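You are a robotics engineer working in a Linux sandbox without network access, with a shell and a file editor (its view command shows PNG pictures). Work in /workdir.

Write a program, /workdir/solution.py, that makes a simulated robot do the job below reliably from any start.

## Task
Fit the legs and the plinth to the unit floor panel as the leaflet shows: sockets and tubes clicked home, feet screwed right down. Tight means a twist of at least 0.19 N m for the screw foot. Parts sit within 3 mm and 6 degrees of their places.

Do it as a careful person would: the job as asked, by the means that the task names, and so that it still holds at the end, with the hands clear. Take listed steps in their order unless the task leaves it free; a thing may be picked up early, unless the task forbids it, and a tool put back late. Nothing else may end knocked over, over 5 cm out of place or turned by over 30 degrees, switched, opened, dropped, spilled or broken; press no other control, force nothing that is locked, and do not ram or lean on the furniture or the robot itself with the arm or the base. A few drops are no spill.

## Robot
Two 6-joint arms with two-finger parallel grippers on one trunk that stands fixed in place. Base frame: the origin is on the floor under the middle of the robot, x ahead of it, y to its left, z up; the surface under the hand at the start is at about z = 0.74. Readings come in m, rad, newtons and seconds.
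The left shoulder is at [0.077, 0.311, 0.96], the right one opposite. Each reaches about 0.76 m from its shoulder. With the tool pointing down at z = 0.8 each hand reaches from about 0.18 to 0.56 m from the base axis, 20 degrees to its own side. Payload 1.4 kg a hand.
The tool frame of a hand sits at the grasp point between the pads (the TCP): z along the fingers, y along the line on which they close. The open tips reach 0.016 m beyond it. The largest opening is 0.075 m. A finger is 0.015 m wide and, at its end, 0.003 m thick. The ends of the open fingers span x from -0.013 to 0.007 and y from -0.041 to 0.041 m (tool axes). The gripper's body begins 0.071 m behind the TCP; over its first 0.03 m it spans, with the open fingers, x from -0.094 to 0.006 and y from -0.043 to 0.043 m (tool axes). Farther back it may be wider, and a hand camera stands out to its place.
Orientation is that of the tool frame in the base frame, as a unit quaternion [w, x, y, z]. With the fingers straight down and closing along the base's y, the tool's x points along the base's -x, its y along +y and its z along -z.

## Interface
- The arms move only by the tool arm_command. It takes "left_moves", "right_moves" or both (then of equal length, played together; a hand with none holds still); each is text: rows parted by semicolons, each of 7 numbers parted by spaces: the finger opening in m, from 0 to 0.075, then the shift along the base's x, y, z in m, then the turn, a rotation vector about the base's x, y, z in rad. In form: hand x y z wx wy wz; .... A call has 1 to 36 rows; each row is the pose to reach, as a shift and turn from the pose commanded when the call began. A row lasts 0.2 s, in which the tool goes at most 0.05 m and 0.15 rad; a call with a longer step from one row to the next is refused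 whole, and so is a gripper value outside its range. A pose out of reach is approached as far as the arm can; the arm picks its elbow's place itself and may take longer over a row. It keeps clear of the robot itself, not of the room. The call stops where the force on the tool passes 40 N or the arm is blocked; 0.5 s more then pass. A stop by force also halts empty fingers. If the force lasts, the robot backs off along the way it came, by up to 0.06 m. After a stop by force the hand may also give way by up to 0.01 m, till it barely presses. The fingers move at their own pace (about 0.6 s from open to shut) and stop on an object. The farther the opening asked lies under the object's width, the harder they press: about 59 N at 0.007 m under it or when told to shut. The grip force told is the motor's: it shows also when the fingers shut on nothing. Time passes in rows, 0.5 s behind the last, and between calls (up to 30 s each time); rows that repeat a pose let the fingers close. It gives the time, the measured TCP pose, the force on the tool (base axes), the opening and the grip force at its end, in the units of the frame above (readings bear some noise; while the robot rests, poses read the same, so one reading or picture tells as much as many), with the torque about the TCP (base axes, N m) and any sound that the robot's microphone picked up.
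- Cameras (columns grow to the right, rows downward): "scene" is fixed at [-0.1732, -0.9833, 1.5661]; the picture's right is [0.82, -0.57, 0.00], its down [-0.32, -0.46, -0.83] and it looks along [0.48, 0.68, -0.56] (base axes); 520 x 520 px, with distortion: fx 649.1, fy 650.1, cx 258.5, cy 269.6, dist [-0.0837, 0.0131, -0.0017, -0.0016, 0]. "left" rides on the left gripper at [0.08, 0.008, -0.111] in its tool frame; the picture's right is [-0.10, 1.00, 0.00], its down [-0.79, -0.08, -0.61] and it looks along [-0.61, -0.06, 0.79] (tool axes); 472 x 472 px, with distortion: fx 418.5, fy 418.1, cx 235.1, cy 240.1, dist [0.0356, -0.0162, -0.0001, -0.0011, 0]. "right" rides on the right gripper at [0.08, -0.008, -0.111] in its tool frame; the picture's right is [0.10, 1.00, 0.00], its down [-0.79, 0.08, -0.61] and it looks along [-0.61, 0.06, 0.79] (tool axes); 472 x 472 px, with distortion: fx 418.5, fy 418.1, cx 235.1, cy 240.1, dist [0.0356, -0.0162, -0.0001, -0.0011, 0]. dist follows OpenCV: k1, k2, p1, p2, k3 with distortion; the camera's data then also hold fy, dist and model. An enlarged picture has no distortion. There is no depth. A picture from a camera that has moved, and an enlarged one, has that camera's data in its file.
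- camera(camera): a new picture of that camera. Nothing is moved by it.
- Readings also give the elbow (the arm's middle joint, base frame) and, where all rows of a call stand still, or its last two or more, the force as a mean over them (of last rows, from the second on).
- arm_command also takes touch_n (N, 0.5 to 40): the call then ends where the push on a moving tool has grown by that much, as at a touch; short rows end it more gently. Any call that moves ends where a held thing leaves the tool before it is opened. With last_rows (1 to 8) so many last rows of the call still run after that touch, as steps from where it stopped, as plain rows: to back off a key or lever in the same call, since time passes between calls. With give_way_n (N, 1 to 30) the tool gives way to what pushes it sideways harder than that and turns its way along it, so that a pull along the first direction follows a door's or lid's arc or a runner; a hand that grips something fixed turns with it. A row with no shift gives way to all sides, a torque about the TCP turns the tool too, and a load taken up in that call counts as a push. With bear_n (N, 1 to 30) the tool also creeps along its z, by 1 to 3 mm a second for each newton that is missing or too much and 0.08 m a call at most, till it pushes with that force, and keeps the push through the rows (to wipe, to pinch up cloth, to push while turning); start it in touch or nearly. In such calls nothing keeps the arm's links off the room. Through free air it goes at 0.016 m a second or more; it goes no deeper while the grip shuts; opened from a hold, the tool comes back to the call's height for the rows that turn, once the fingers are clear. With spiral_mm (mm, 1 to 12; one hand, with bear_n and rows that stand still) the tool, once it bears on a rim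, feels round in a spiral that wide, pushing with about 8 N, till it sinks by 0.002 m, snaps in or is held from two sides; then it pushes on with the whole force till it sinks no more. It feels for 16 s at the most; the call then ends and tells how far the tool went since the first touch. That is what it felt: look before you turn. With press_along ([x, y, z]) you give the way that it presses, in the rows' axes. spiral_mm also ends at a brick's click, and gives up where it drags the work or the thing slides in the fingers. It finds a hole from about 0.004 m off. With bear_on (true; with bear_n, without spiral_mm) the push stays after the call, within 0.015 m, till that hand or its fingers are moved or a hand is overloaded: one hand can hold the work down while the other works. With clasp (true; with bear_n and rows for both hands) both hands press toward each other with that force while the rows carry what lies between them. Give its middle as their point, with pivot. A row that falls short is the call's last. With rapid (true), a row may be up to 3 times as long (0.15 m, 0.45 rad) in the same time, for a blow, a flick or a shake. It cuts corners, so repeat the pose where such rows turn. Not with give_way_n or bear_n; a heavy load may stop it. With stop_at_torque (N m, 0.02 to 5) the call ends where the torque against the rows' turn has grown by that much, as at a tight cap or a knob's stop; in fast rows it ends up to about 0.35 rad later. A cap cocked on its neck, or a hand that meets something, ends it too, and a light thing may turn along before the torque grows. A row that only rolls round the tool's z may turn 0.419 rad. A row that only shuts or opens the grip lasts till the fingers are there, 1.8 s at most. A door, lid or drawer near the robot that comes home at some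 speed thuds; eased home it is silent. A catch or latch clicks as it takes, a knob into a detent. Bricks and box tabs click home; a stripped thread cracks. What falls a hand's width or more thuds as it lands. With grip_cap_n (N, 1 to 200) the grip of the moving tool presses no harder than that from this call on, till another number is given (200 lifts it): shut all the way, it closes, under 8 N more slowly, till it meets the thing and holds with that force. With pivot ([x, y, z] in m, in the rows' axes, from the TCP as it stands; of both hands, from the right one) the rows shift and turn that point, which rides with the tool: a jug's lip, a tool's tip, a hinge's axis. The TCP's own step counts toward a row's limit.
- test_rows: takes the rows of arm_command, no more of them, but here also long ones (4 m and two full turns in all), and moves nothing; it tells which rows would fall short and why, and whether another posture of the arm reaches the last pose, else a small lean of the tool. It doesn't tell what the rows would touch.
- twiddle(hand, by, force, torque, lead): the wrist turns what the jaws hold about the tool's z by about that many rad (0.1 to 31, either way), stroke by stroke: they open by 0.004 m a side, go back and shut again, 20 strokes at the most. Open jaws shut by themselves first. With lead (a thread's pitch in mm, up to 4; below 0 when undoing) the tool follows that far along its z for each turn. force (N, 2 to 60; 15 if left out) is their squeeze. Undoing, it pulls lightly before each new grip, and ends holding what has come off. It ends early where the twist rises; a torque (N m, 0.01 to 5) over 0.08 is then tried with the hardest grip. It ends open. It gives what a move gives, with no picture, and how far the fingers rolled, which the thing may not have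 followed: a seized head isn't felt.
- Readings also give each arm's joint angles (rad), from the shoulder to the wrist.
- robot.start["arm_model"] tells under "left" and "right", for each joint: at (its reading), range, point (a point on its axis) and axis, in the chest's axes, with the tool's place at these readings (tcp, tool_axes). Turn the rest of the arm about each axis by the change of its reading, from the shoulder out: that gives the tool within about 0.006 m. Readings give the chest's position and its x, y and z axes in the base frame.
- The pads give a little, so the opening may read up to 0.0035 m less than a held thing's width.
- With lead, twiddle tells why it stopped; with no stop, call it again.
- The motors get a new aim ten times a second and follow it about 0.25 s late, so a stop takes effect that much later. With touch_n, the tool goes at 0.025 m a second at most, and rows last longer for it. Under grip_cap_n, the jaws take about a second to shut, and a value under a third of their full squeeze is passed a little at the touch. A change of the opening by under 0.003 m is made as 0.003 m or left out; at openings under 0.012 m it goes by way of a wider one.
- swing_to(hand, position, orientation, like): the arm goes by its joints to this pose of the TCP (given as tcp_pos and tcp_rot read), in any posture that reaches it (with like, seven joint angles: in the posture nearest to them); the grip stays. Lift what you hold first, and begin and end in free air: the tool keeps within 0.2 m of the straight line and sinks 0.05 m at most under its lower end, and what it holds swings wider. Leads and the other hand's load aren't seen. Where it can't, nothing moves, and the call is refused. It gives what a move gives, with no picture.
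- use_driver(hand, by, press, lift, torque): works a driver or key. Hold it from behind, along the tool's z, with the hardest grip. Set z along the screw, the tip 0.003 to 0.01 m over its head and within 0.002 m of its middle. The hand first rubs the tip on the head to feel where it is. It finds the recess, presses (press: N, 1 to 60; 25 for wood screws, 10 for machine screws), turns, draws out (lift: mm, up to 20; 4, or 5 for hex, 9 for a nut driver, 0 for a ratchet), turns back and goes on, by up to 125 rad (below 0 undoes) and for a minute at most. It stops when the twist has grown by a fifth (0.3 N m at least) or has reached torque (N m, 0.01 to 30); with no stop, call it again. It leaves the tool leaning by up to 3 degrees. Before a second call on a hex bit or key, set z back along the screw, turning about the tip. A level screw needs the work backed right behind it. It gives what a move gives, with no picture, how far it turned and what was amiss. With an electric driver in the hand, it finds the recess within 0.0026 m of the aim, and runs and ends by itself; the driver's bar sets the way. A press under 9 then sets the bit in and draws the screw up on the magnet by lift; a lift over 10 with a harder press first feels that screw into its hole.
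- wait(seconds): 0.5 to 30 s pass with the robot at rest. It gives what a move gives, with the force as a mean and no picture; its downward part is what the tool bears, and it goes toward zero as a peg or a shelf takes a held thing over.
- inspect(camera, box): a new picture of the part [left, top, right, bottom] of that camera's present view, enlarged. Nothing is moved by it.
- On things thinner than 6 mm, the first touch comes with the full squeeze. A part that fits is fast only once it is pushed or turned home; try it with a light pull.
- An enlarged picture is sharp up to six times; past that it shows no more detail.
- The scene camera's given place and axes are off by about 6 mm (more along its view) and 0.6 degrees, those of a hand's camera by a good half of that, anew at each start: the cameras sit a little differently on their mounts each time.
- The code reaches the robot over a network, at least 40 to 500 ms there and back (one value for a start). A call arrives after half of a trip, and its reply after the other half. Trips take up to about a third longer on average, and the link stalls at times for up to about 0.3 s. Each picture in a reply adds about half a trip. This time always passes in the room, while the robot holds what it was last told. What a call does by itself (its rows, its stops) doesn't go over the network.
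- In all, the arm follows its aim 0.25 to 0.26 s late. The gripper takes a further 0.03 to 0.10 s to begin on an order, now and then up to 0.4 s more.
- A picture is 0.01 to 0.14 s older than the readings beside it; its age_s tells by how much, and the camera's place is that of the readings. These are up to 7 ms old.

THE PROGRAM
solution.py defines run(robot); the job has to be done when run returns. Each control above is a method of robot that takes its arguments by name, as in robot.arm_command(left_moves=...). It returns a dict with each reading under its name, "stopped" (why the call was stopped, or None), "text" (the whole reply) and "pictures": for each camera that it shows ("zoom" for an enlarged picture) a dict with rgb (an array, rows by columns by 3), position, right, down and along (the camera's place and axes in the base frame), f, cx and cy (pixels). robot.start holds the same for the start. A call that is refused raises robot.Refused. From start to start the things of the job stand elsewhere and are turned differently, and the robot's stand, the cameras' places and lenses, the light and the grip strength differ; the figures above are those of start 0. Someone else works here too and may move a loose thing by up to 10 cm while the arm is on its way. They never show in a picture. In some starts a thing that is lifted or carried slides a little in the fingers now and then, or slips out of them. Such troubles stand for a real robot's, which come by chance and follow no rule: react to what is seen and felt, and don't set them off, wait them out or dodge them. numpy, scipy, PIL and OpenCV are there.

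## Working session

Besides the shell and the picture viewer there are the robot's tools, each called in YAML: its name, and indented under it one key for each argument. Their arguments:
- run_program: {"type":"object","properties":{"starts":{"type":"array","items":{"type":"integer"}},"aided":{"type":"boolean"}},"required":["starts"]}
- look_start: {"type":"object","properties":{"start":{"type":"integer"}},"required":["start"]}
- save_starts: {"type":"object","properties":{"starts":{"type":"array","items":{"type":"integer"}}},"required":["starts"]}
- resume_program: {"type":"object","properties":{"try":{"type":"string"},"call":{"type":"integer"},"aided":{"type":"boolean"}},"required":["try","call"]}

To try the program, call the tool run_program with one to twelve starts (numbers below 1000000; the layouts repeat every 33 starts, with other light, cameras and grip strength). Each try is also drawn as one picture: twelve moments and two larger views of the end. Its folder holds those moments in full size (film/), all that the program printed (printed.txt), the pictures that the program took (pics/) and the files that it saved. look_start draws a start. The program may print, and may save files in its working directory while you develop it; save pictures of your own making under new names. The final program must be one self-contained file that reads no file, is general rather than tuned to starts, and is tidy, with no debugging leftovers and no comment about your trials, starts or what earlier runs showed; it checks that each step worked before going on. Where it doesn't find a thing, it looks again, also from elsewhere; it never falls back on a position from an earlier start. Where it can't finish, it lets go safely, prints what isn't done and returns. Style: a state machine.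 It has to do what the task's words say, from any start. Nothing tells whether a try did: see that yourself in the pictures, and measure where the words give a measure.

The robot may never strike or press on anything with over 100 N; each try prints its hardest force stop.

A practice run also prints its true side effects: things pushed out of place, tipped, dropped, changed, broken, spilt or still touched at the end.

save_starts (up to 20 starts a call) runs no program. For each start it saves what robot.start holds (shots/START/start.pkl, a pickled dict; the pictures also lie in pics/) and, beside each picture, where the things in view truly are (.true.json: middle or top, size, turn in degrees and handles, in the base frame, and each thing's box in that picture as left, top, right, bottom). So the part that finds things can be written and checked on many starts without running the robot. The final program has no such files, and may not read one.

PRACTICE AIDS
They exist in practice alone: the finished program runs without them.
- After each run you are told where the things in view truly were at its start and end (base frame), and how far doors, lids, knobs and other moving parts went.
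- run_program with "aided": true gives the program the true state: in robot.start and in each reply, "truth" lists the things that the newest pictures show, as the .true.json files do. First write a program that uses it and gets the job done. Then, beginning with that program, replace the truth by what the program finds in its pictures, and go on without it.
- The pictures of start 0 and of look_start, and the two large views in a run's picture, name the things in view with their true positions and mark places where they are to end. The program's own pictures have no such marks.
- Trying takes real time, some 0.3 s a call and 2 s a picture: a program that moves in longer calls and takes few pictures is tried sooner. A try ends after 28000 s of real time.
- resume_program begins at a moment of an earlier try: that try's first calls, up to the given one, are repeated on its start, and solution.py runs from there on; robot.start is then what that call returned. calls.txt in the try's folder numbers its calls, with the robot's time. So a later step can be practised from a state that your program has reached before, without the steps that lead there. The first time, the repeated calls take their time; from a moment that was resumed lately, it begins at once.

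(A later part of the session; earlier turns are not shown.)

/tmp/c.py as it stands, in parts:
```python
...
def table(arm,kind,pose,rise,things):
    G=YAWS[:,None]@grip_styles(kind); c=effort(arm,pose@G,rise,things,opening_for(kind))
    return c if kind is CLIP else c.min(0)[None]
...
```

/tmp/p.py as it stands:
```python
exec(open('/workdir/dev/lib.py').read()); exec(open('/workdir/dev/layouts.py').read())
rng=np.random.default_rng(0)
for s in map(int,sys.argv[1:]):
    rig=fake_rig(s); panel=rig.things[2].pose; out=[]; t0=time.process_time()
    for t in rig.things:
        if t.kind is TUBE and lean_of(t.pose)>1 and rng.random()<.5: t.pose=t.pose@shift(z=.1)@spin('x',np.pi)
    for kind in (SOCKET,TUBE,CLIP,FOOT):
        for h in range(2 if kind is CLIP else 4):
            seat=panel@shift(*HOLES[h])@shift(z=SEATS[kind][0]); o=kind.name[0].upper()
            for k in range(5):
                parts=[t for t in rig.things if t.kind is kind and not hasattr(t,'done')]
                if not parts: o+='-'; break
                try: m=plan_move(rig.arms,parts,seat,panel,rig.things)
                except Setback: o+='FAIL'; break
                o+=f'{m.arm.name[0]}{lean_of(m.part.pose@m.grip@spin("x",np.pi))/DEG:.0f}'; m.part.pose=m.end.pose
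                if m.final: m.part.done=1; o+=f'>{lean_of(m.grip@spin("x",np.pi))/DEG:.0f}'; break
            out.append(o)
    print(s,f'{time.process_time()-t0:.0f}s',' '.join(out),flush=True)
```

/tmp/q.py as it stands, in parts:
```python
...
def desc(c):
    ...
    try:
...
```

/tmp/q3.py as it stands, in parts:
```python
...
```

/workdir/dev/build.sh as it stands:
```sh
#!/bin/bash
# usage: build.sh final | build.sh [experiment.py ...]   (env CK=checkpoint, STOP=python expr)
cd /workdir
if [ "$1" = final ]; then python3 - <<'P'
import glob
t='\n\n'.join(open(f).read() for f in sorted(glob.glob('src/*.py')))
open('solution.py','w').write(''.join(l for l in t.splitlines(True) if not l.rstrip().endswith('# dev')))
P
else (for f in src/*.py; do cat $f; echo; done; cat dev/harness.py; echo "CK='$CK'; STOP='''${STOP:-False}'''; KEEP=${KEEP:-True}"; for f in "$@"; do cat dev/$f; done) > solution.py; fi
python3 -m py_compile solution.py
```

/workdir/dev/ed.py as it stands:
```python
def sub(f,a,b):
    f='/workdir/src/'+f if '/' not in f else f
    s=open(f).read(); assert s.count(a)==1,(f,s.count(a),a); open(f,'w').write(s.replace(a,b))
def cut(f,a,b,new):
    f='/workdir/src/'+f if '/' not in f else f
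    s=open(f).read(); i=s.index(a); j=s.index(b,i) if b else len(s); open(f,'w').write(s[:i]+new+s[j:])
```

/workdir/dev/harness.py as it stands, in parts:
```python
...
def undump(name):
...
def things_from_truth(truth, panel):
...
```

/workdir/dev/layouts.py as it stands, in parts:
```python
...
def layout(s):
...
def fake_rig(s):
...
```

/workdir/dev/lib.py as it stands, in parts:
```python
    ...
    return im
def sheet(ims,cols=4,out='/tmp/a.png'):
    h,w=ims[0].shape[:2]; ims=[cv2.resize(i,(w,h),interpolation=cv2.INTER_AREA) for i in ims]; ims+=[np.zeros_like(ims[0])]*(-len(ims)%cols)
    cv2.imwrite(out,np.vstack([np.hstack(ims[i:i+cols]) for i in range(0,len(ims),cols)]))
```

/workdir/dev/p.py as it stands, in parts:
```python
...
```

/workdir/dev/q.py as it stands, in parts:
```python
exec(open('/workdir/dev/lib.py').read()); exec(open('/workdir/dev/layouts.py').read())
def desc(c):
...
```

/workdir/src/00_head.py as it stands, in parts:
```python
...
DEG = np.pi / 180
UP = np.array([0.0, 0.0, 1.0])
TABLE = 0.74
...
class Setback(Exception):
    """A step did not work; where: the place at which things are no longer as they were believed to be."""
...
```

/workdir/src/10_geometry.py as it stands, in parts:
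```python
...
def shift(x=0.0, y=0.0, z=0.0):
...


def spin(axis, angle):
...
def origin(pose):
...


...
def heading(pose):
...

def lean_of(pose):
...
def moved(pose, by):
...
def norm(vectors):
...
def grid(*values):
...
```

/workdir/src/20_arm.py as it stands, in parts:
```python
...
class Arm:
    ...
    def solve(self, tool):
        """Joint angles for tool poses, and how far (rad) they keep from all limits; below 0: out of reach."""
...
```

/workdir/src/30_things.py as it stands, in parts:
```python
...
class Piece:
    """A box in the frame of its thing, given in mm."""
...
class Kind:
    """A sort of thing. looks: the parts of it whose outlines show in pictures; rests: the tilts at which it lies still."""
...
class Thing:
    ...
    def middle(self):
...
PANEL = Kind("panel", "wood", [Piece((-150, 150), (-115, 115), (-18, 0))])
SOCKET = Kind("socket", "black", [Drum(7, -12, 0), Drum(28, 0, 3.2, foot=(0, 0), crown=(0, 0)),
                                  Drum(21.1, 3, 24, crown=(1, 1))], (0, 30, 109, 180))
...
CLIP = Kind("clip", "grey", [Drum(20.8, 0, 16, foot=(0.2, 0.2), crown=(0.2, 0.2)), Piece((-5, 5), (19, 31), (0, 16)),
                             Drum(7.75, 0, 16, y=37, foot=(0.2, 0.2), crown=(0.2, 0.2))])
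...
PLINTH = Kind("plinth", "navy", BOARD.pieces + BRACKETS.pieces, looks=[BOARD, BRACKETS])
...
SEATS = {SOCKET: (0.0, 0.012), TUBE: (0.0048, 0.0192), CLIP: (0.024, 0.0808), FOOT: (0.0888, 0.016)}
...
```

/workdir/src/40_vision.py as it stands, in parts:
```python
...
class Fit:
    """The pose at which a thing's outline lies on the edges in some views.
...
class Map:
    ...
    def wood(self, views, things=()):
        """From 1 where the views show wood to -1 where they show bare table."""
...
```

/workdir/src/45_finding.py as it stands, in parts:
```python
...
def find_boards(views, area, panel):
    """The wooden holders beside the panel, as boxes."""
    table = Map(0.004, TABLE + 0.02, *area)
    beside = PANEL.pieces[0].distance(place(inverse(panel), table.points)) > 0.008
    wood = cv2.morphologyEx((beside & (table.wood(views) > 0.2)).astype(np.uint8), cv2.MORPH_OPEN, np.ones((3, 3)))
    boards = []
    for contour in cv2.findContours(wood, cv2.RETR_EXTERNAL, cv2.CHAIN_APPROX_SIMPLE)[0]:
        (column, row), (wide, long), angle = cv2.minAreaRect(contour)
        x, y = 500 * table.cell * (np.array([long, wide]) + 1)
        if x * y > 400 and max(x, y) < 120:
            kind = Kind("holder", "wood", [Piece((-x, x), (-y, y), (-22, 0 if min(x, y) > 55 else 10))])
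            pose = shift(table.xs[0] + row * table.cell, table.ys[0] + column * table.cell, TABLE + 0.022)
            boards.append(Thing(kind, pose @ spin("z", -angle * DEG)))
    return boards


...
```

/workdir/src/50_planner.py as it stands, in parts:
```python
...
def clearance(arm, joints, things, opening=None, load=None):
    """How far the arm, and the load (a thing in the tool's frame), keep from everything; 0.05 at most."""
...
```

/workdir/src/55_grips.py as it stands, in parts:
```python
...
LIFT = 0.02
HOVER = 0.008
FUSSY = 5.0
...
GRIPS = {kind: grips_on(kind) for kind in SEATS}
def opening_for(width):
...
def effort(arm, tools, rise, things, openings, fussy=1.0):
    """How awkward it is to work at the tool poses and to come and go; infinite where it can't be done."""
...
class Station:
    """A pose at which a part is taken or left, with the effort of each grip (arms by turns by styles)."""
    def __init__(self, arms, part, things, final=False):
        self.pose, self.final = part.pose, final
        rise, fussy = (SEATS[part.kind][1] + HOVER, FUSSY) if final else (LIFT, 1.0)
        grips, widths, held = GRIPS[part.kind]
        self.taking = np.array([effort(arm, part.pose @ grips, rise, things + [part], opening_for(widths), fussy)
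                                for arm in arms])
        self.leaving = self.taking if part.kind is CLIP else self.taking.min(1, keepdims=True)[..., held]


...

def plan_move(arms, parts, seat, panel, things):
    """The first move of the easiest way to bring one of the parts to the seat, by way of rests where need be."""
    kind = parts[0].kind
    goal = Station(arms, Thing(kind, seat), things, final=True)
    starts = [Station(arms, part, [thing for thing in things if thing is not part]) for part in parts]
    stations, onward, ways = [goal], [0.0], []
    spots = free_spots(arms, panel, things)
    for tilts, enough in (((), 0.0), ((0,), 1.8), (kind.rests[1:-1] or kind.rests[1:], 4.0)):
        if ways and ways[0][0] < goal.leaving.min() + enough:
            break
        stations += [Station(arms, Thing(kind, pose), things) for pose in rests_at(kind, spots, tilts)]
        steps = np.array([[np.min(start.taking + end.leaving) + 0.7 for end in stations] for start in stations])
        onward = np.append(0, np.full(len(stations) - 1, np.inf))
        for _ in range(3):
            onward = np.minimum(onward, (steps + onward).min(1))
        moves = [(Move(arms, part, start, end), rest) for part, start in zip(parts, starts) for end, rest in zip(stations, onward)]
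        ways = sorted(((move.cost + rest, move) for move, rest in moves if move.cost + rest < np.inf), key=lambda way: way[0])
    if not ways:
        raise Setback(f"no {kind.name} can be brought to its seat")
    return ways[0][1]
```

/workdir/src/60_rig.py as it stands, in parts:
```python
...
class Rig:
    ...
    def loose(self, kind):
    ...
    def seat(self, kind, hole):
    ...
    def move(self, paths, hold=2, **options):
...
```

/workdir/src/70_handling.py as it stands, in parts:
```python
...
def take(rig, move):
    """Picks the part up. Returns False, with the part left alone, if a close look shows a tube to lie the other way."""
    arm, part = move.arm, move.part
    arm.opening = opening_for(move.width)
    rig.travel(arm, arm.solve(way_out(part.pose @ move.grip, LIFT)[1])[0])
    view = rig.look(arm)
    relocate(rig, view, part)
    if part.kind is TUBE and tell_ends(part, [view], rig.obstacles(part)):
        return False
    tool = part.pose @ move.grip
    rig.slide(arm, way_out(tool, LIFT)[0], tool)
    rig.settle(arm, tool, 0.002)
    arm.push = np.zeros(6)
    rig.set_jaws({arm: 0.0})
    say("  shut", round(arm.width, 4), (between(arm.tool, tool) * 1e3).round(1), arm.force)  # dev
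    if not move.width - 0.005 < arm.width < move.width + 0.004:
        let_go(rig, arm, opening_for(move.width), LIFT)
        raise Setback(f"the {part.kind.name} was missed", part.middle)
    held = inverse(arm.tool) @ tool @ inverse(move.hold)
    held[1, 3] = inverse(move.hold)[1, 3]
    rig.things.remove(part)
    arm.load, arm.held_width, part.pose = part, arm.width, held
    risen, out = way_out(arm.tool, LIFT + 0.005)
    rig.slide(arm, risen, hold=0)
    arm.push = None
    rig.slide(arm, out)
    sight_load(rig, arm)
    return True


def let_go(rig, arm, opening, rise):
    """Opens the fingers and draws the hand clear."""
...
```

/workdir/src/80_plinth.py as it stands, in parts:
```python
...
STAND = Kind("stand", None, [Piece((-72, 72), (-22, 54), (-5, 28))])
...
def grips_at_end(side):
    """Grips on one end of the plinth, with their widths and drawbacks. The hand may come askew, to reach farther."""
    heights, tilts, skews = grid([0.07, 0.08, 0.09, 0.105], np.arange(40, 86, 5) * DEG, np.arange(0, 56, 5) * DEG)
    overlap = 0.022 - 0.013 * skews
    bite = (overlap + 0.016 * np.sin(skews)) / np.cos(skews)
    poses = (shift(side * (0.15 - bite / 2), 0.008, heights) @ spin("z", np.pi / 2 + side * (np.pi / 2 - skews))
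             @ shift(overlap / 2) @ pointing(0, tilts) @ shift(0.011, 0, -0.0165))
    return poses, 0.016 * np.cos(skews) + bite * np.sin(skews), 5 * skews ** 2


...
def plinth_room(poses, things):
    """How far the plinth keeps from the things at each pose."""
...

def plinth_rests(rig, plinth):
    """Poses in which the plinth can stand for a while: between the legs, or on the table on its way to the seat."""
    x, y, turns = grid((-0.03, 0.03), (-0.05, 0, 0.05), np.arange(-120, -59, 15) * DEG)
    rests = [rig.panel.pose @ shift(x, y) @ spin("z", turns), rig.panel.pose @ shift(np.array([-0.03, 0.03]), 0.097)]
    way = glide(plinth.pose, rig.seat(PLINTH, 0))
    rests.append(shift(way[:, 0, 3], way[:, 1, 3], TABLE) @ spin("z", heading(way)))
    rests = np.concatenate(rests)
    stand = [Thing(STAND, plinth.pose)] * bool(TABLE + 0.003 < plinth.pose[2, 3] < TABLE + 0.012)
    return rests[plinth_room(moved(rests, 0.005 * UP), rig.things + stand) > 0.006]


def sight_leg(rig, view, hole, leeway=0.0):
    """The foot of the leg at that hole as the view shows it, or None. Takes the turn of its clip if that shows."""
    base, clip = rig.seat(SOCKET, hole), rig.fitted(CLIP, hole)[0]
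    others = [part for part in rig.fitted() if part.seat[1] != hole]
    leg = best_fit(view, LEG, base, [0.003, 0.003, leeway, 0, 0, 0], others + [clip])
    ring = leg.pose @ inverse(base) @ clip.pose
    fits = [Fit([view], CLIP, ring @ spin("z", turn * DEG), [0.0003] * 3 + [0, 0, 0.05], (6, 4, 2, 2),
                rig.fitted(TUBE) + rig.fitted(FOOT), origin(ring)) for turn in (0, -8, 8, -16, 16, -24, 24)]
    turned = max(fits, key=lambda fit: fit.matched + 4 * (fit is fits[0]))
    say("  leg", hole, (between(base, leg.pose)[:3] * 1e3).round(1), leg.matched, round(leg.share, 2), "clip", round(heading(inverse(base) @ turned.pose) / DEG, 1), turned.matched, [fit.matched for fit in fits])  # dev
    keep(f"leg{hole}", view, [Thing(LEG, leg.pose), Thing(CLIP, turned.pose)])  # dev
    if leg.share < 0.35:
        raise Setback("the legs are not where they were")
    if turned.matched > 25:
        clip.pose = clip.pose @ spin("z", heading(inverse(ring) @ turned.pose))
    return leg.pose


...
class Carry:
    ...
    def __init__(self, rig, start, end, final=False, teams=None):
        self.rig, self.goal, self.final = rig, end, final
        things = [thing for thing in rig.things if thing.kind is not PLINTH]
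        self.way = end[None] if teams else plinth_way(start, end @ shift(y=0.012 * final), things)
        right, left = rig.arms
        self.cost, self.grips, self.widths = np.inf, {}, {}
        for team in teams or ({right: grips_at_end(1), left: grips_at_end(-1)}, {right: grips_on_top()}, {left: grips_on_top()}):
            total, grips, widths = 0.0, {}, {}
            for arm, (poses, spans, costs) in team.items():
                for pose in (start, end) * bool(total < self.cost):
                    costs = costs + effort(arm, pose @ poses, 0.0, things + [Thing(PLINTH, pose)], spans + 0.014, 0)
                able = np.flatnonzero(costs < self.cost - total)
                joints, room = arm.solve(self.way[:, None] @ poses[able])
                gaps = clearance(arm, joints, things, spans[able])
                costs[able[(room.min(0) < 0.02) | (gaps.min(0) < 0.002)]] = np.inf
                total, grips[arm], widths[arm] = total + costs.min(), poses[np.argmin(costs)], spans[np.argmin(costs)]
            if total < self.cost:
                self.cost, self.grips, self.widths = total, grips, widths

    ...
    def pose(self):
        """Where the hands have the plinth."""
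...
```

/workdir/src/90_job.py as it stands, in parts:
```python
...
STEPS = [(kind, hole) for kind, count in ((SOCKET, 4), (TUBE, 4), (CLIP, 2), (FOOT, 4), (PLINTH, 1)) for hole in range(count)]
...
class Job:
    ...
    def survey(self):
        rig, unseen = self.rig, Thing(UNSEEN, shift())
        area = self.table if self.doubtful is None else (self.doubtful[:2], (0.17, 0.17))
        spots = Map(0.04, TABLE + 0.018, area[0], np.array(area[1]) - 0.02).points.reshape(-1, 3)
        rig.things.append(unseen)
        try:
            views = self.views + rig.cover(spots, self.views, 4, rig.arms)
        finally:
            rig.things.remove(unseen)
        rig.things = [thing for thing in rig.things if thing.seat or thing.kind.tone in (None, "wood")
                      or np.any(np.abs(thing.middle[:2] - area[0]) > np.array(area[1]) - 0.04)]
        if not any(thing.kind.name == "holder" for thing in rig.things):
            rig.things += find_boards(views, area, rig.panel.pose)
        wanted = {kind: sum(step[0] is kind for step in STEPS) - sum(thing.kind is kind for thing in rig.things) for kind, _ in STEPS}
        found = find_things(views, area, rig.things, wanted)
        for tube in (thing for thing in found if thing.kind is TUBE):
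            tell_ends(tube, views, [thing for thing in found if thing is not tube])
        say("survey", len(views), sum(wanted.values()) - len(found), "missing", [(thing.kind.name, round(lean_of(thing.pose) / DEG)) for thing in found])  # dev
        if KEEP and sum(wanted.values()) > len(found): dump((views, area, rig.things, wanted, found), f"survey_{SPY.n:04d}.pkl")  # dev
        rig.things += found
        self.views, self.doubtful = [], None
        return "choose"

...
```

```bash
cd /workdir && python3 - <<'P'
exec(open('/workdir/dev/ed.py').read())
cut('80_plinth.py','def plinth_rests','def sight_leg','''def plinth_rests(rig, plinth):
    """Poses in which the plinth can stand for a while: between the legs, or on the table a little nearer."""
    x, y, turns = grid((-0.03, 0.03), (-0.05, 0, 0.05), np.arange(-120, -59, 15) * DEG)
    between_legs = rig.panel.pose @ shift(x, y) @ spin("z", turns)
    x, y, turns = grid(np.linspace(-0.08, 0.08, 5), np.linspace(-0.075, -0.015, 5), np.array([-7, 0, 7]) * DEG)
    nearer = shift(*origin(plinth.pose)[:2], TABLE) @ spin("z", heading(plinth.pose)) @ shift(x, y) @ spin("z", turns)
    rests = np.concatenate([between_legs, nearer])
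    stand = [Thing(STAND, plinth.pose)] * bool(TABLE + 0.003 < plinth.pose[2, 3] < TABLE + 0.012)
    return rests[plinth_room(moved(rests, 0.005 * UP), rig.things + stand) > 0.007]


''')
sub('80_plinth.py','able = np.flatnonzero(costs < self.cost - total)','able = np.flatnonzero(total + costs < self.cost)')
P
python3 - <<'P'
exec(open('/workdir/dev/lib.py').read())
src=open('/workdir/src/45_finding.py').read()
for s in (15,0,4,12,19):
    c=undump(f'/workdir/runs/020_start{s}/cal.pkl'); rig=c[0]; views=rig.views
    panel=c[1] if not isinstance(c[1],Thing) else c[1].pose
    for th in ('0.2','0.6','0.8'):
        exec(src.replace('table.wood(views) > 0.2','table.wood(views) > '+th))
        print(s,th,[((t.kind.pieces[0].half[:2]*2e3).round().tolist(),t.middle[:2].round(3).tolist()) for t in find_boards(views,(origin(panel)[:2]+(0.07,0),(0.27,0.64)),panel)])
P
```

```text
15 0.2 [([97.0, 150.0], [0.685, -0.101]), ([168.0, 168.0], [0.535, 0.165]), ([168.0, 172.0], [0.529, -0.367])]
15 0.6 [([33.0, 141.0], [0.661, -0.101]), ([164.0, 164.0], [0.537, 0.167]), ([160.0, 168.0], [0.531, -0.367])]
15 0.8 [([128.0, 24.0], [0.659, -0.099]), ([160.0, 160.0], [0.535, 0.165]), ([152.0, 164.0], [0.529, -0.367])]
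0 0.2 [([151.0, 49.0], [0.693, -0.017]), ([173.0, 176.0], [0.527, 0.258]), ([184.0, 172.0], [0.511, -0.279])]
0 0.6 [([166.0, 165.0], [0.528, 0.258]), ([160.0, 164.0], [0.515, -0.283])]
0 0.8 [([144.0, 100.0], [0.531, -0.279]), ([148.0, 160.0], [0.525, 0.251]), ([48.0, 48.0], [0.457, -0.291])]
4 0.2 [([68.0, 48.0], [0.829, -0.165]), ([152.0, 44.0], [0.655, 0.025]), ([171.0, 171.0], [0.526, 0.307]), ([168.0, 172.0], [0.523, -0.219])]
4 0.6 [([52.0, 40.0], [0.657, -0.021]), ([164.0, 164.0], [0.527, 0.308]), ([164.0, 168.0], [0.525, -0.217])]
4 0.8 [([159.0, 160.0], [0.527, 0.309]), ([160.0, 164.0], [0.527, -0.215])]
12 0.2 [([153.0, 49.0], [0.663, -0.091]), ([168.0, 168.0], [0.541, 0.201]), ([172.0, 176.0], [0.517, -0.325])]
12 0.6 [([160.0, 168.0], [0.541, 0.201]), ([160.0, 168.0], [0.521, -0.327])]
12 0.8 [([160.0, 164.0], [0.539, 0.201]), ([160.0, 156.0], [0.519, -0.327])]
19 0.2 [([68.0, 28.0], [0.881, -0.126]), ([154.0, 56.0], [0.707, -0.036]), ([172.0, 176.0], [0.583, -0.298]), ([172.0, 180.0], [0.573, 0.218])]
19 0.6 [([40.0, 44.0], [0.709, -0.088]), ([164.0, 168.0], [0.583, -0.298]), ([168.0, 168.0], [0.575, 0.216])]
19 0.8 [([164.0, 160.0], [0.583, -0.298]), ([164.0, 168.0], [0.575, 0.218])]
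```

```bash
cd /workdir && python3 - <<'P'
exec(open('/workdir/dev/lib.py').read())
src=open('/workdir/src/45_finding.py').read()
for s in (15,0,4,12,19,7,11):
    c=undump(f'/workdir/runs/020_start{s}/cal.pkl'); rig=c[0]; views=rig.views
    panel=c[1] if not isinstance(c[1],Thing) else c[1].pose
    for th in ('0.35','0.45'):
        exec(src.replace('table.wood(views) > 0.2','table.wood(views) > '+th))
        print(s,th,[((t.kind.pieces[0].half[:2]*2e3).round().tolist(),t.middle[:2].round(3).tolist()) for t in find_boards(views,(origin(panel)[:2]+(0.07,0),(0.27,0.64)),panel)])
P
python3 dev/q.py 15 & python3 dev/q.py 31; wait
```

```text
15 0.35 [([148.0, 88.0], [0.687, -0.101]), ([164.0, 168.0], [0.535, 0.167]), ([164.0, 168.0], [0.531, -0.369])]
15 0.45 [([144.0, 88.0], [0.687, -0.099]), ([164.0, 168.0], [0.535, 0.167]), ([164.0, 168.0], [0.531, -0.369])]
0 0.35 [([48.0, 48.0], [0.697, -0.067]), ([76.0, 44.0], [0.691, 0.019]), ([171.0, 172.0], [0.526, 0.259]), ([168.0, 168.0], [0.513, -0.283])]
0 0.45 [([55.0, 35.0], [0.696, -0.068]), ([44.0, 40.0], [0.689, 0.035]), ([168.0, 171.0], [0.527, 0.259]), ([164.0, 168.0], [0.513, -0.285])]
4 0.35 [([52.0, 32.0], [0.837, -0.157]), ([152.0, 44.0], [0.655, 0.025]), ([167.0, 169.0], [0.526, 0.309]), ([168.0, 168.0], [0.525, -0.219])]
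4 0.45 [([148.0, 40.0], [0.657, 0.023]), ([167.0, 168.0], [0.526, 0.309]), ([164.0, 168.0], [0.525, -0.217])]
12 0.35 [([48.0, 44.0], [0.663, -0.039]), ([58.0, 38.0], [0.66, -0.142]), ([164.0, 168.0], [0.541, 0.199]), ([168.0, 172.0], [0.519, -0.327])]
12 0.45 [([53.0, 36.0], [0.661, -0.144]), ([40.0, 44.0], [0.663, -0.035]), ([164.0, 168.0], [0.541, 0.199]), ([169.0, 166.0], [0.518, -0.326])]
19 0.35 [([150.0, 49.0], [0.706, -0.035]), ([164.0, 172.0], [0.585, -0.298]), ([172.0, 172.0], [0.577, 0.218])]
19 0.45 [([84.0, 44.0], [0.709, -0.066]), ([40.0, 65.0], [0.697, 0.011]), ([164.0, 172.0], [0.585, -0.298]), ([172.0, 172.0], [0.577, 0.218])]
7 0.35 [([52.0, 36.0], [0.758, -0.159]), ([40.0, 44.0], [0.626, 0.031]), ([40.0, 52.0], [0.618, -0.077]), ([171.0, 169.0], [0.455, -0.261]), ([172.0, 168.0], [0.408, 0.245])]
7 0.45 [([168.0, 167.0], [0.455, -0.26]), ([172.0, 168.0], [0.408, 0.245])]
11 0.35 [([40.0, 44.0], [0.637, -0.115]), ([82.0, 41.0], [0.637, -0.207]), ([168.0, 168.0], [0.475, -0.415]), ([164.0, 172.0], [0.473, 0.119])]
11 0.45 [([66.0, 38.0], [0.635, -0.213]), ([170.0, 165.0], [0.473, -0.414]), ([164.0, 172.0], [0.473, 0.119])]
15 FAIL 2.9s
31 FAIL 5.0s
```

```bash
cd /workdir && python3 /tmp/q3.py 15 31 | cut -c1-150; python3 - <<'P'
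exec(open('/workdir/dev/lib.py').read()); exec(open('/workdir/dev/layouts.py').read())
for s in (15,31):
    rig=fake_rig(s); rig.panel=[t for t in rig.things if t.kind is PANEL][0]
    pl=rig.loose(PLINTH)[0]
    rig.things=[t for t in rig.things if t.kind not in SEATS]+[Thing(k,rig.seat(k,h)) for k,h in STEPS[:-1]]
    things=[t for t in rig.things if t is not pl]
    arm=rig.arms[0]; poses,spans,dr=grips_at_end(1); sk=np.round(np.sqrt(dr/5)/DEG); ti=np.round(lean_of(poses@spin('x',np.pi))/DEG)
    for up in (0,.05):
      j,room=arm.solve(moved(pl.pose,up*UP)@poses)
      for k in np.flatnonzero((room>.02)&(sk<=50)&(poses[:,2,3]>.085)):
        g=[(round(float(clearance(arm,j[k],[t],spans[k]+.014))*1e3),t.kind.name) for t in things]
        print(s,up,sk[k],ti[k],round(poses[k,2,3],3),round(room[k],2),min(g))
P
```

```text
== 15 [ 0.7572 -0.0901  0.74  ] [('holder', array([0.52, 0.16, 0.75])), ('holder', array([ 0.69, -0.1 ,  0.76]))]
[ 0.757 -0.09   0.74 ] right [50, 55] both [50, 55] left [35, 40, 45, 50, 55] both [35, 40, 45, 50, 55] 
[ 0.737 -0.011  0.74 ] right [55] both [55] left [10, 15, 20, 25, 30, 35, 40, 45, 50, 55] both [45, 50, 55] 
[ 0.748 -0.171  0.74 ] right [40, 45, 50, 55] both [50, 55] left [] both [] 
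== 31 [ 0.7372 -0.0441  0.745 ] [('holder', array([ 0.56, -0.36,  0.75]))]
[ 0.737 -0.044  0.745] right [50, 55] both [50, 55] left [20, 25, 30, 35, 40, 45, 50, 55] both [20, 25, 30, 35, 40, 45, 50, 55] 
[0.684 0.031 0.74 ] right [25, 55] both [55] left [20, 25, 30, 35, 40, 45, 50, 55] both [20, 25, 30, 35, 40, 45, 50, 55] 
[ 0.677 -0.05   0.74 ] right [20, 50, 55] both [] left [15, 20, 25, 30, 35, 40, 45, 50, 55] both [20, 25, 30, 35, 40, 45, 50, 55] 
[ 0.682 -0.09   0.74 ] right [25, 30, 35, 40] both [] left [15, 20, 25, 30, 35, 40, 45, 50, 55] both [20, 25, 30, 35, 40, 45, 50, 55] 
15 0 50.0 75.0 0.099 0.05 (9, 'walls and leaflet')
15 0 50.0 80.0 0.097 0.1 (1, 'clip')
15 0 45.0 85.0 0.095 0.03 (-12, 'clip')
15 0 50.0 85.0 0.095 0.13 (-12, 'clip')
15 0.05 50.0 75.0 0.099 0.04 (33, 'walls and leaflet')
15 0.05 50.0 80.0 0.097 0.11 (33, 'walls and leaflet')
15 0.05 45.0 85.0 0.095 0.05 (32, 'walls and leaflet')
15 0.05 50.0 85.0 0.095 0.15 (33, 'walls and leaflet')
31 0 50.0 70.0 0.085 0.09 (-2, 'holder')
31 0 50.0 70.0 0.1 0.08 (13, 'holder')
31 0 45.0 75.0 0.099 0.06 (0, 'holder')
31 0 50.0 75.0 0.099 0.16 (-1, 'holder')
31 0 45.0 80.0 0.097 0.11 (-10, 'holder')
31 0 50.0 80.0 0.097 0.21 (-13, 'holder')
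31 0 40.0 85.0 0.095 0.03 (-7, 'clip')
31 0 45.0 85.0 0.095 0.13 (-10, 'holder')
31 0 50.0 85.0 0.095 0.23 (-12, 'holder')
31 0.05 50.0 70.0 0.085 0.06 (36, 'foot')
31 0.05 50.0 70.0 0.1 0.05 (44, 'foot')
31 0.05 45.0 75.0 0.099 0.04 (43, 'foot')
31 0.05 50.0 75.0 0.099 0.14 (38, 'foot')
31 0.05 45.0 80.0 0.097 0.11 (36, 'holder')
31 0.05 50.0 80.0 0.097 0.21 (32, 'foot')
31 0.05 40.0 85.0 0.095 0.05 (28, 'holder')
31 0.05 45.0 85.0 0.095 0.16 (24, 'holder')
31 0.05 50.0 85.0 0.095 0.25 (23, 'holder')
```

```bash
cd /workdir && python3 - <<'P'
exec(open('/workdir/dev/ed.py').read())
sub('80_plinth.py','grid([0.07, 0.08, 0.09, 0.105], np.arange(40, 86, 5) * DEG','grid([0.07, 0.08, 0.09, 0.105, 0.12], np.arange(40, 90, 4) * DEG')
sub('80_plinth.py','np.linspace(-0.08, 0.08, 5), np.linspace(-0.075, -0.015, 5), np.array([-7, 0, 7]) * DEG','np.linspace(-0.06, 0.06, 5), np.arange(-0.07, -0.005, 0.008), np.array([-5, 0, 5]) * DEG')
P
python3 /tmp/q3.py 15 31 | cut -c1-150; python3 dev/q.py 15 & python3 dev/q.py 31; wait
```

```text
== 15 [ 0.7572 -0.0901  0.74  ] [('holder', array([0.52, 0.16, 0.75])), ('holder', array([ 0.69, -0.1 ,  0.76]))]
[ 0.757 -0.09   0.74 ] right [45, 50, 55] both [45, 50, 55] left [35, 40, 45, 50, 55] both [35, 40, 45, 50, 55] 
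[ 0.747 -0.031  0.74 ] right [40, 45, 50, 55] both [45, 50, 55] left [30, 35, 40, 45, 50, 55] both [35, 40, 45, 50, 55] 
[ 0.749 -0.061  0.74 ] right [45, 50, 55] both [45, 50, 55] left [30, 35, 40, 45, 50, 55] both [35, 40, 45, 50, 55] 
[ 0.743 -0.091  0.74 ] right [35, 40, 45, 50, 55] both [45, 50, 55] left [40, 45, 50, 55] both [40, 45, 50, 55] 
[ 0.743 -0.091  0.74 ] right [40, 45, 50, 55] both [45, 50, 55] left [30, 35, 40, 45, 50, 55] both [35, 40, 45, 50, 55] 
[ 0.751 -0.09   0.74 ] right [35, 40, 45, 50, 55] both [45, 50, 55] left [45, 50, 55] both [45, 50, 55] 
[ 0.751 -0.09   0.74 ] right [45, 50, 55] both [45, 50, 55] left [35, 40, 45, 50, 55] both [35, 40, 45, 50, 55] 
[ 0.745 -0.121  0.74 ] right [35, 40, 45, 50, 55] both [45, 50, 55] left [45, 50, 55] both [45, 50, 55] 
[ 0.753 -0.12   0.74 ] right [40, 45, 50, 55] both [45, 50, 55] left [50, 55] both [50, 55] 
[ 0.755 -0.15   0.74 ] right [40, 45, 50, 55] both [45, 50, 55] left [] both [] 
== 31 [ 0.7372 -0.0441  0.745 ] [('holder', array([ 0.56, -0.36,  0.75]))]
[ 0.737 -0.044  0.745] right [40, 45, 50, 55] both [40, 45, 50, 55] left [20, 25, 30, 35, 40, 45, 50, 55] both [20, 25, 30, 35, 40, 45, 50, 55] 
[0.677 0.01  0.74 ] right [30, 35] both [] left [15, 20, 25, 30, 35, 40, 45, 50, 55] both [20, 25, 30, 35, 40, 45, 50, 55] 
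[0.677 0.01  0.74 ] right [35, 40] both [] left [10, 15, 20, 25, 30, 35, 40, 45, 50, 55] both [20, 25, 30, 35, 40, 45, 50, 55] 
[0.685 0.011 0.74 ] right [30, 35] both [] left [15, 20, 25, 30, 35, 40, 45, 50, 55] both [20, 25, 30, 35, 40, 45, 50, 55] 
[0.685 0.011 0.74 ] right [35, 40] both [] left [10, 15, 20, 25, 30, 35, 40, 45, 50, 55] both [20, 25, 30, 35, 40, 45, 50, 55] 
[ 0.672 -0.021  0.74 ] right [30, 35, 40, 45, 50, 55] both [] left [10, 15, 20, 25, 30, 35, 40, 45, 50, 55] both [20, 25, 30, 35, 40, 45, 50, 55] 
[ 0.68 -0.02  0.74] right [30, 35, 40, 45, 50, 55] both [] left [10, 15, 20, 25, 30, 35, 40, 45, 50, 55] both [20, 25, 30, 35, 40, 45, 50, 55] 
[ 0.68 -0.02  0.74] right [40, 45, 50, 55] both [] left [5, 10, 15, 20, 25, 30, 35, 40, 45, 50, 55] both [20, 25, 30, 35, 40, 45, 50, 55] 
[ 0.688 -0.019  0.74 ] right [35, 40, 45, 50] both [] left [5, 10, 15, 20, 25, 30, 35, 40, 45, 50, 55] both [20, 25, 30, 35, 40, 45, 50, 55] 
[ 0.675 -0.051  0.74 ] right [20, 25, 40, 45, 50, 55] both [] left [10, 15, 20, 25, 30, 35, 40, 45, 50, 55] both [20, 25, 30, 35, 40, 45, 50, 55] 
[ 0.683 -0.05   0.74 ] right [20, 25, 30, 35, 40, 45, 50, 55] both [] left [10, 15, 20, 25, 30, 35, 40, 45, 50, 55] both [20, 25, 30, 35, 40, 45, 50, 
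[ 0.683 -0.05   0.74 ] right [30, 35, 40, 45, 50, 55] both [] left [5, 10, 15, 20, 25, 30, 35, 40, 45, 50, 55] both [20, 25, 30, 35, 40, 45, 50, 55] 
[ 0.691 -0.049  0.74 ] right [30, 35, 40, 45, 50, 55] both [] left [5, 10, 15, 20, 25, 30, 35, 40, 45, 50, 55] both [20, 25, 30, 35, 40, 45, 50, 55] 
[ 0.679 -0.08   0.74 ] right [25, 30, 35, 40, 45, 50, 55] both [] left [10, 15, 20, 25, 30, 35, 40, 45, 50, 55] both [20, 25, 30, 35, 40, 45, 50, 55] 
[ 0.687 -0.08   0.74 ] right [25, 30, 35, 40, 45, 50, 55] both [] left [15, 20, 25, 30, 35, 40, 45, 50, 55] both [20, 25, 30, 35, 40, 45, 50, 55] 
[ 0.687 -0.08   0.74 ] right [30, 35, 40, 45, 50, 55] both [45, 50] left [5, 10, 15, 20, 25, 30, 35, 40, 45, 50, 55] both [20, 25, 30, 35, 40, 45, 50,
[ 0.695 -0.079  0.74 ] right [35, 40, 45, 50, 55] both [45, 50] left [5, 10, 15, 20, 25, 30, 35, 40, 45, 50, 55] both [20, 25, 30, 35, 40, 45, 50, 55]
[ 0.674 -0.111  0.74 ] right [25, 30, 35, 40, 45, 50, 55] both [45, 50] left [10, 15, 20, 25, 30, 35, 40, 45] both [20, 25, 30, 35, 40, 45] 
[ 0.682 -0.11   0.74 ] right [25, 30, 35, 40, 45, 50, 55] both [45, 50, 55] left [15, 20, 25, 30, 35, 40, 45, 50] both [20, 25, 30, 35, 40, 45] 
[ 0.69  -0.109  0.74 ] right [35, 40, 45, 50, 55] both [45, 50, 55] left [5, 10, 15, 20, 25, 30, 35, 40, 45, 50] both [20, 25, 30, 35, 40, 45] 
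[ 0.698 -0.109  0.74 ] right [35, 40, 45, 50, 55] both [45, 50, 55] left [10, 15, 20, 25, 30, 35, 40, 45, 50] both [20, 25, 30, 35, 40, 45] 
31 right h0.111 t84 m40 | left h0.111 t84 m20 cost 6.7 z0.80 0.9s
15 right h0.112 t80 m50 | left h0.111 t84 m35 cost 7.7 z0.80 REST [-0.07  0.25 -0.02] => right h0.111 t84 m40 | left h0.112 t80 m30 cost 6.5 z0.80 8.7s
```

```bash
cd /workdir && python3 - <<'P'
exec(open('/workdir/dev/lib.py').read()); exec(open('/workdir/dev/layouts.py').read())
for s in range(33):
    rig=fake_rig(s); o=[]
    for t in rig.things:
        if t.kind in SEATS:
            others=[x for x in rig.things if x is not t and (x.kind not in SEATS or list(SEATS).index(x.kind)>list(SEATS).index(t.kind))]
            st=Station(rig.arms,t,others)
            if st.taking.min()>2.5: o.append(f'{t.kind.name} {t.middle.round(3)} t{lean_of(t.pose)/DEG:.0f} y{heading(t.pose)/DEG:.0f} cost {st.taking.min():.1f}')
    if o: print(s,o)
    if s==29: print([(t.kind.name,t.middle.round(3),round(heading(t.pose)/DEG)) for t in rig.things if t.kind.name in('holder','tube','panel')])
im=cv2.imread('shots/29/pics/000_scene.png'); cv2.imwrite('/tmp/a.png',cv2.resize(im[100:420,130:400],None,fx=3,fy=3))
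P
```

```text
4 ['foot [0.779 0.306 0.76 ] t0 y58 cost 4.0']
12 ['foot [0.738 0.128 0.76 ] t0 y101 cost 3.9']
19 ['foot [ 0.792 -0.301  0.76 ] t0 y-13 cost 4.0']
23 ['foot [ 0.731 -0.305  0.76 ] t0 y79 cost 3.9']
29 ['tube [ 0.414 -0.279  0.756] t90 y-89 cost inf', 'foot [ 0.753 -0.215  0.76 ] t0 y155 cost 3.9']
[('panel', array([ 0.49 , -0.05 ,  0.749]), -97), ('tube', array([0.337, 0.204, 0.756]), 87), ('tube', array([ 0.346, -0.284,  0.756]), 85), ('tube', array([0.388, 0.183, 0.79 ]), -92), ('tube', array([ 0.414, -0.279,  0.756]), -89), ('holder', array([ 0.525, -0.315,  0.751]), -90)]
31 ['foot [ 0.75  -0.411  0.76 ] t0 y-62 cost 4.0']
```

View /tmp/a.png

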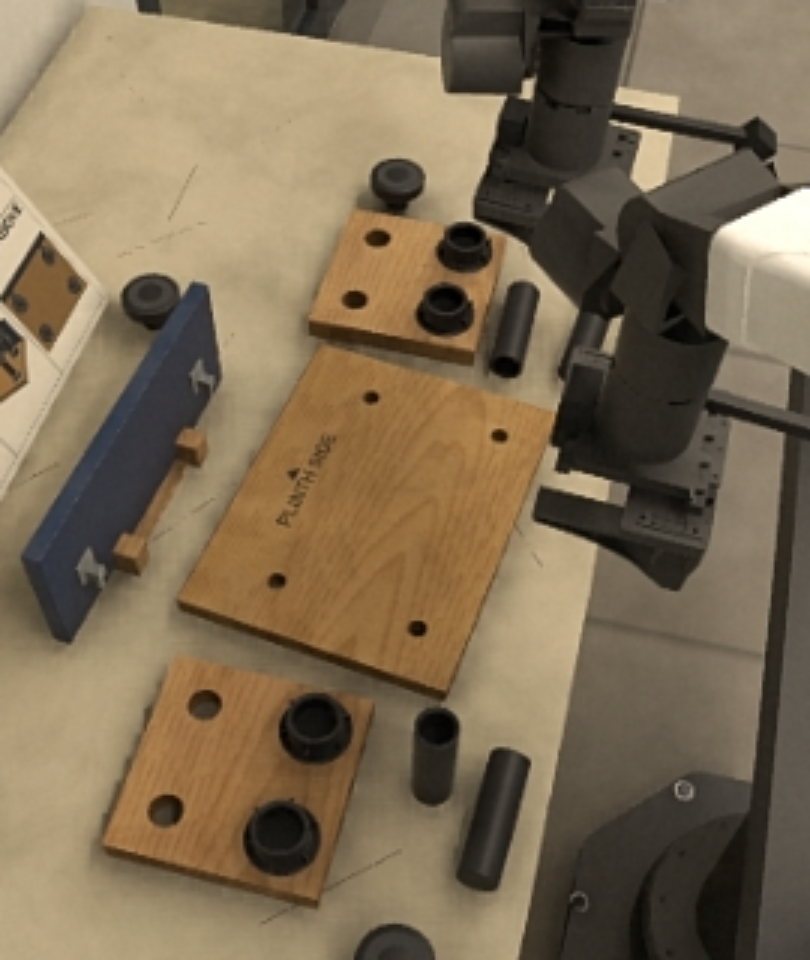

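```bash
cd /workdir && python3 - <<'P'
exec(open('/workdir/dev/ed.py').read())
sub('55_grips.py','''        self.taking = np.array([effort(arm, part.pose @ grips, rise, things + [part], opening_for(widths), fussy)
                                for arm in arms])
''','''        for self.cramped in (False, True):
            openings = widths + 0.005 if self.cramped else opening_for(widths)
            self.taking = np.array([effort(arm, part.pose @ grips, rise, things + [part], openings, fussy) for arm in arms])
            if self.taking.min() < 6 or part not in things + [part][:loose]:
                break
''')
P
git status 2>/dev/null | head -1; sed -n '/^class Station/,/^def free_spots/p' src/55_grips.py
```

```text
class Station:
    """A pose at which a part is taken or left, with the effort of each grip (arms by turns by styles)."""

    def __init__(self, arms, part, things, final=False):
        self.pose, self.final = part.pose, final
        rise, fussy = (SEATS[part.kind][1] + HOVER, FUSSY) if final else (LIFT, 1.0)
        grips, widths, held = GRIPS[part.kind]
        for self.cramped in (False, True):
            openings = widths + 0.005 if self.cramped else opening_for(widths)
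            self.taking = np.array([effort(arm, part.pose @ grips, rise, things + [part], openings, fussy) for arm in arms])
            if self.taking.min() < 6 or part not in things + [part][:loose]:
                break
        self.leaving = self.taking if part.kind is CLIP else self.taking.min(1, keepdims=True)[..., held]


class Move:
    """The easiest way to bring a part from one station to another in one grip."""

    def __init__(self, arms, part, start, end):
        costs = start.taking + end.leaving
        hand, turn, style = np.unravel_index(np.argmin(costs), costs.shape)
        grips, widths, held = GRIPS[part.kind]
        self.grip, self.hold, self.width = grips[turn, style], grips[turn, held[style]], widths[style]
        self.cost, self.arm, self.part, self.goal, self.final = costs.min(), arms[hand], part, end.pose, end.final


def free_spots(arms, panel, things):
```

```bash
cd /workdir && python3 - <<'P'
exec(open('/workdir/dev/ed.py').read())
cut('55_grips.py','class Station:','def free_spots','''class Station:
    """A pose at which a part is taken or left, with the effort of each grip (arms by turns by styles).

    Where it is cramped, the fingers open only a little wider than the part and may brush its neighbours.
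    """

    def __init__(self, arms, part, things, final=False, cramped=False):
        self.pose, self.final = part.pose, final
        rise, fussy = (SEATS[part.kind][1] + HOVER, FUSSY) if final else (LIFT, 1.0)
        grips, widths, held = GRIPS[part.kind]
        self.openings = widths + 0.011 if cramped else opening_for(widths)
        self.taking = np.array([effort(arm, part.pose @ grips, rise, things + [part] * (not cramped),
                                       self.openings - 0.008 * cramped, fussy) for arm in arms])
        self.leaving = self.taking if part.kind is CLIP else self.taking.min(1, keepdims=True)[..., held]


class Move:
    """The easiest way to bring a part from one station to another in one grip."""

    def __init__(self, arms, part, start, end):
        costs = start.taking + end.leaving
        hand, turn, style = np.unravel_index(np.argmin(costs), costs.shape)
        grips, widths, held = GRIPS[part.kind]
        self.grip, self.hold = grips[turn, style], grips[turn, held[style]]
        self.width, self.opening = widths[style], start.openings[style]
        self.cost, self.arm, self.part, self.goal, self.final = costs.min(), arms[hand], part, end.pose, end.final


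''')
sub('55_grips.py','def plan_move(arms, parts, seat, panel, things):','def plan_move(arms, parts, seat, panel, things, cramped=False):')
sub('55_grips.py','if thing is not part]) for part in parts]','if thing is not part], cramped=cramped) for part in parts]')
sub('55_grips.py','''    if not ways:
        raise Setback(f"no {kind.name} can be brought to its seat")
    return ways[0][1]''','''    if cramped and not ways:
        raise Setback(f"no {kind.name} can be brought to its seat")
    return ways[0][1] if ways else plan_move(arms, parts, seat, panel, things, True)''')
sub('55_grips.py','things + [part] * (not cramped),\n                                       self.openings - 0.008 * cramped, fussy) for arm in arms])','things + [part],\n                                       self.openings - 0.006 * cramped, fussy) for arm in arms])')
sub('70_handling.py','    arm.opening = opening_for(move.width)\n','    arm.opening = move.opening\n')
sub('70_handling.py','let_go(rig, arm, opening_for(move.width), LIFT)','let_go(rig, arm, move.opening, LIFT)')
sub('45_finding.py','''            kind = Kind("holder", "wood", [Piece((-x, x), (-y, y), (-22, 0 if min(x, y) > 55 else 10))])''','''            x, y, posts = (80, 80, 0) if min(x, y) > 55 else (x, y, 11)
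            kind = Kind("holder", "wood", [Piece((-x, x), (-y, y), (-22, posts))])''')
P
python3 dev/p.py 29; python3 - <<'P'
exec(open('/workdir/dev/lib.py').read()); exec(open('/workdir/dev/layouts.py').read())
for s in (15,0,4,12,19,7,11):
    c=undump(f'/workdir/runs/020_start{s}/cal.pkl'); rig=c[0]; views=rig.views
    panel=c[1] if not isinstance(c[1],Thing) else c[1].pose
    tr=[t for t in things_from_truth(c[2],panel)+things_from_truth(layout(s)[2],panel) if t.kind.name=='holder']
    for b in find_boards(views,(origin(panel)[:2]+(0.07,0),(0.27,0.64)),panel):
        if b.kind.pieces[0].half[0]==.08:
            f=Fit(views,b.kind,b.pose,[.005,.005,0,0,0,.03],(10,6,4,3))
            t=min(tr,key=lambda t:norm(t.middle-b.middle)); print(s,((b.middle-t.middle)[:2]*1e3).round(0),((origin(f.pose)-t.middle)[:2]*1e3).round(0),round(f.share,2))
P
```

```text
29 74s Sl20>20 Sr10>10 Sl5>5 Sr0>0 Tl20>20 Tr40r10>10 Tl40l0>0 Tr30r0>0 Cl25>25 C- Fl25>25 Fr15>15 Fl50l10>10 Fr64r45r5>5
15 [-2.  1.] [-0.  1.] 0.39
15 [-7. -1.] [-1. -1.] 0.42Traceback (most recent call last):
  File "<stdin>", line 9, in <module>
ValueError: min() iterable argument is empty
```

```bash
cd /workdir && python3 - <<'P'
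exec(open('/workdir/dev/ed.py').read())
cut('45_finding.py','            x, y, posts =','    return boards','''            pose = shift(table.xs[0] + row * table.cell, table.ys[0] + column * table.cell, TABLE + 0.022) @ spin("z", -angle * DEG)
            if min(x, y) > 55:
                boards.append(Thing(HOLDER, Fit(views, HOLDER, pose, [0.005, 0.005, 0, 0, 0, 0.03], (10, 6, 4, 3)).pose))
            else:
                boards.append(Thing(Kind("stand", "wood", [Piece((-x, x), (-y, y), (-22, 11))]), pose))
''')
sub('30_things.py','SOCKET = Kind(','HOLDER = Kind("holder", "wood", [Piece((-80, 80), (-80, 80), (-22, 0))])\nSOCKET = Kind(')
sub('90_job.py','thing.kind.name == "holder"','thing.kind is HOLDER')
P
sed -n '/^def find_boards/,/^def in_front/p' src/45_finding.py; sed -i "s/^HOLDER_ = .*/HOLDER_ = HOLDER/" dev/harness.py; STOP='sum(job.setbacks.values())>9' dev/build.sh; df -h /workdir | tail -1
```

```text
def find_boards(views, area, panel):
    """The wooden holders beside the panel, as boxes."""
    table = Map(0.004, TABLE + 0.02, *area)
    beside = PANEL.pieces[0].distance(place(inverse(panel), table.points)) > 0.008
    wood = cv2.morphologyEx((beside & (table.wood(views) > 0.2)).astype(np.uint8), cv2.MORPH_OPEN, np.ones((3, 3)))
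    boards = []
    for contour in cv2.findContours(wood, cv2.RETR_EXTERNAL, cv2.CHAIN_APPROX_SIMPLE)[0]:
        (column, row), (wide, long), angle = cv2.minAreaRect(contour)
        x, y = 500 * table.cell * (np.array([long, wide]) + 1)
        if x * y > 400 and max(x, y) < 120:
            pose = shift(table.xs[0] + row * table.cell, table.ys[0] + column * table.cell, TABLE + 0.022) @ spin("z", -angle * DEG)
            if min(x, y) > 55:
                boards.append(Thing(HOLDER, Fit(views, HOLDER, pose, [0.005, 0.005, 0, 0, 0, 0.03], (10, 6, 4, 3)).pose))
            else:
                boards.append(Thing(Kind("stand", "wood", [Piece((-x, x), (-y, y), (-22, 11))]), pose))
    return boards


def in_front(things, view, point):
/dev/vda        252G  2.6G   79G   4% /
```

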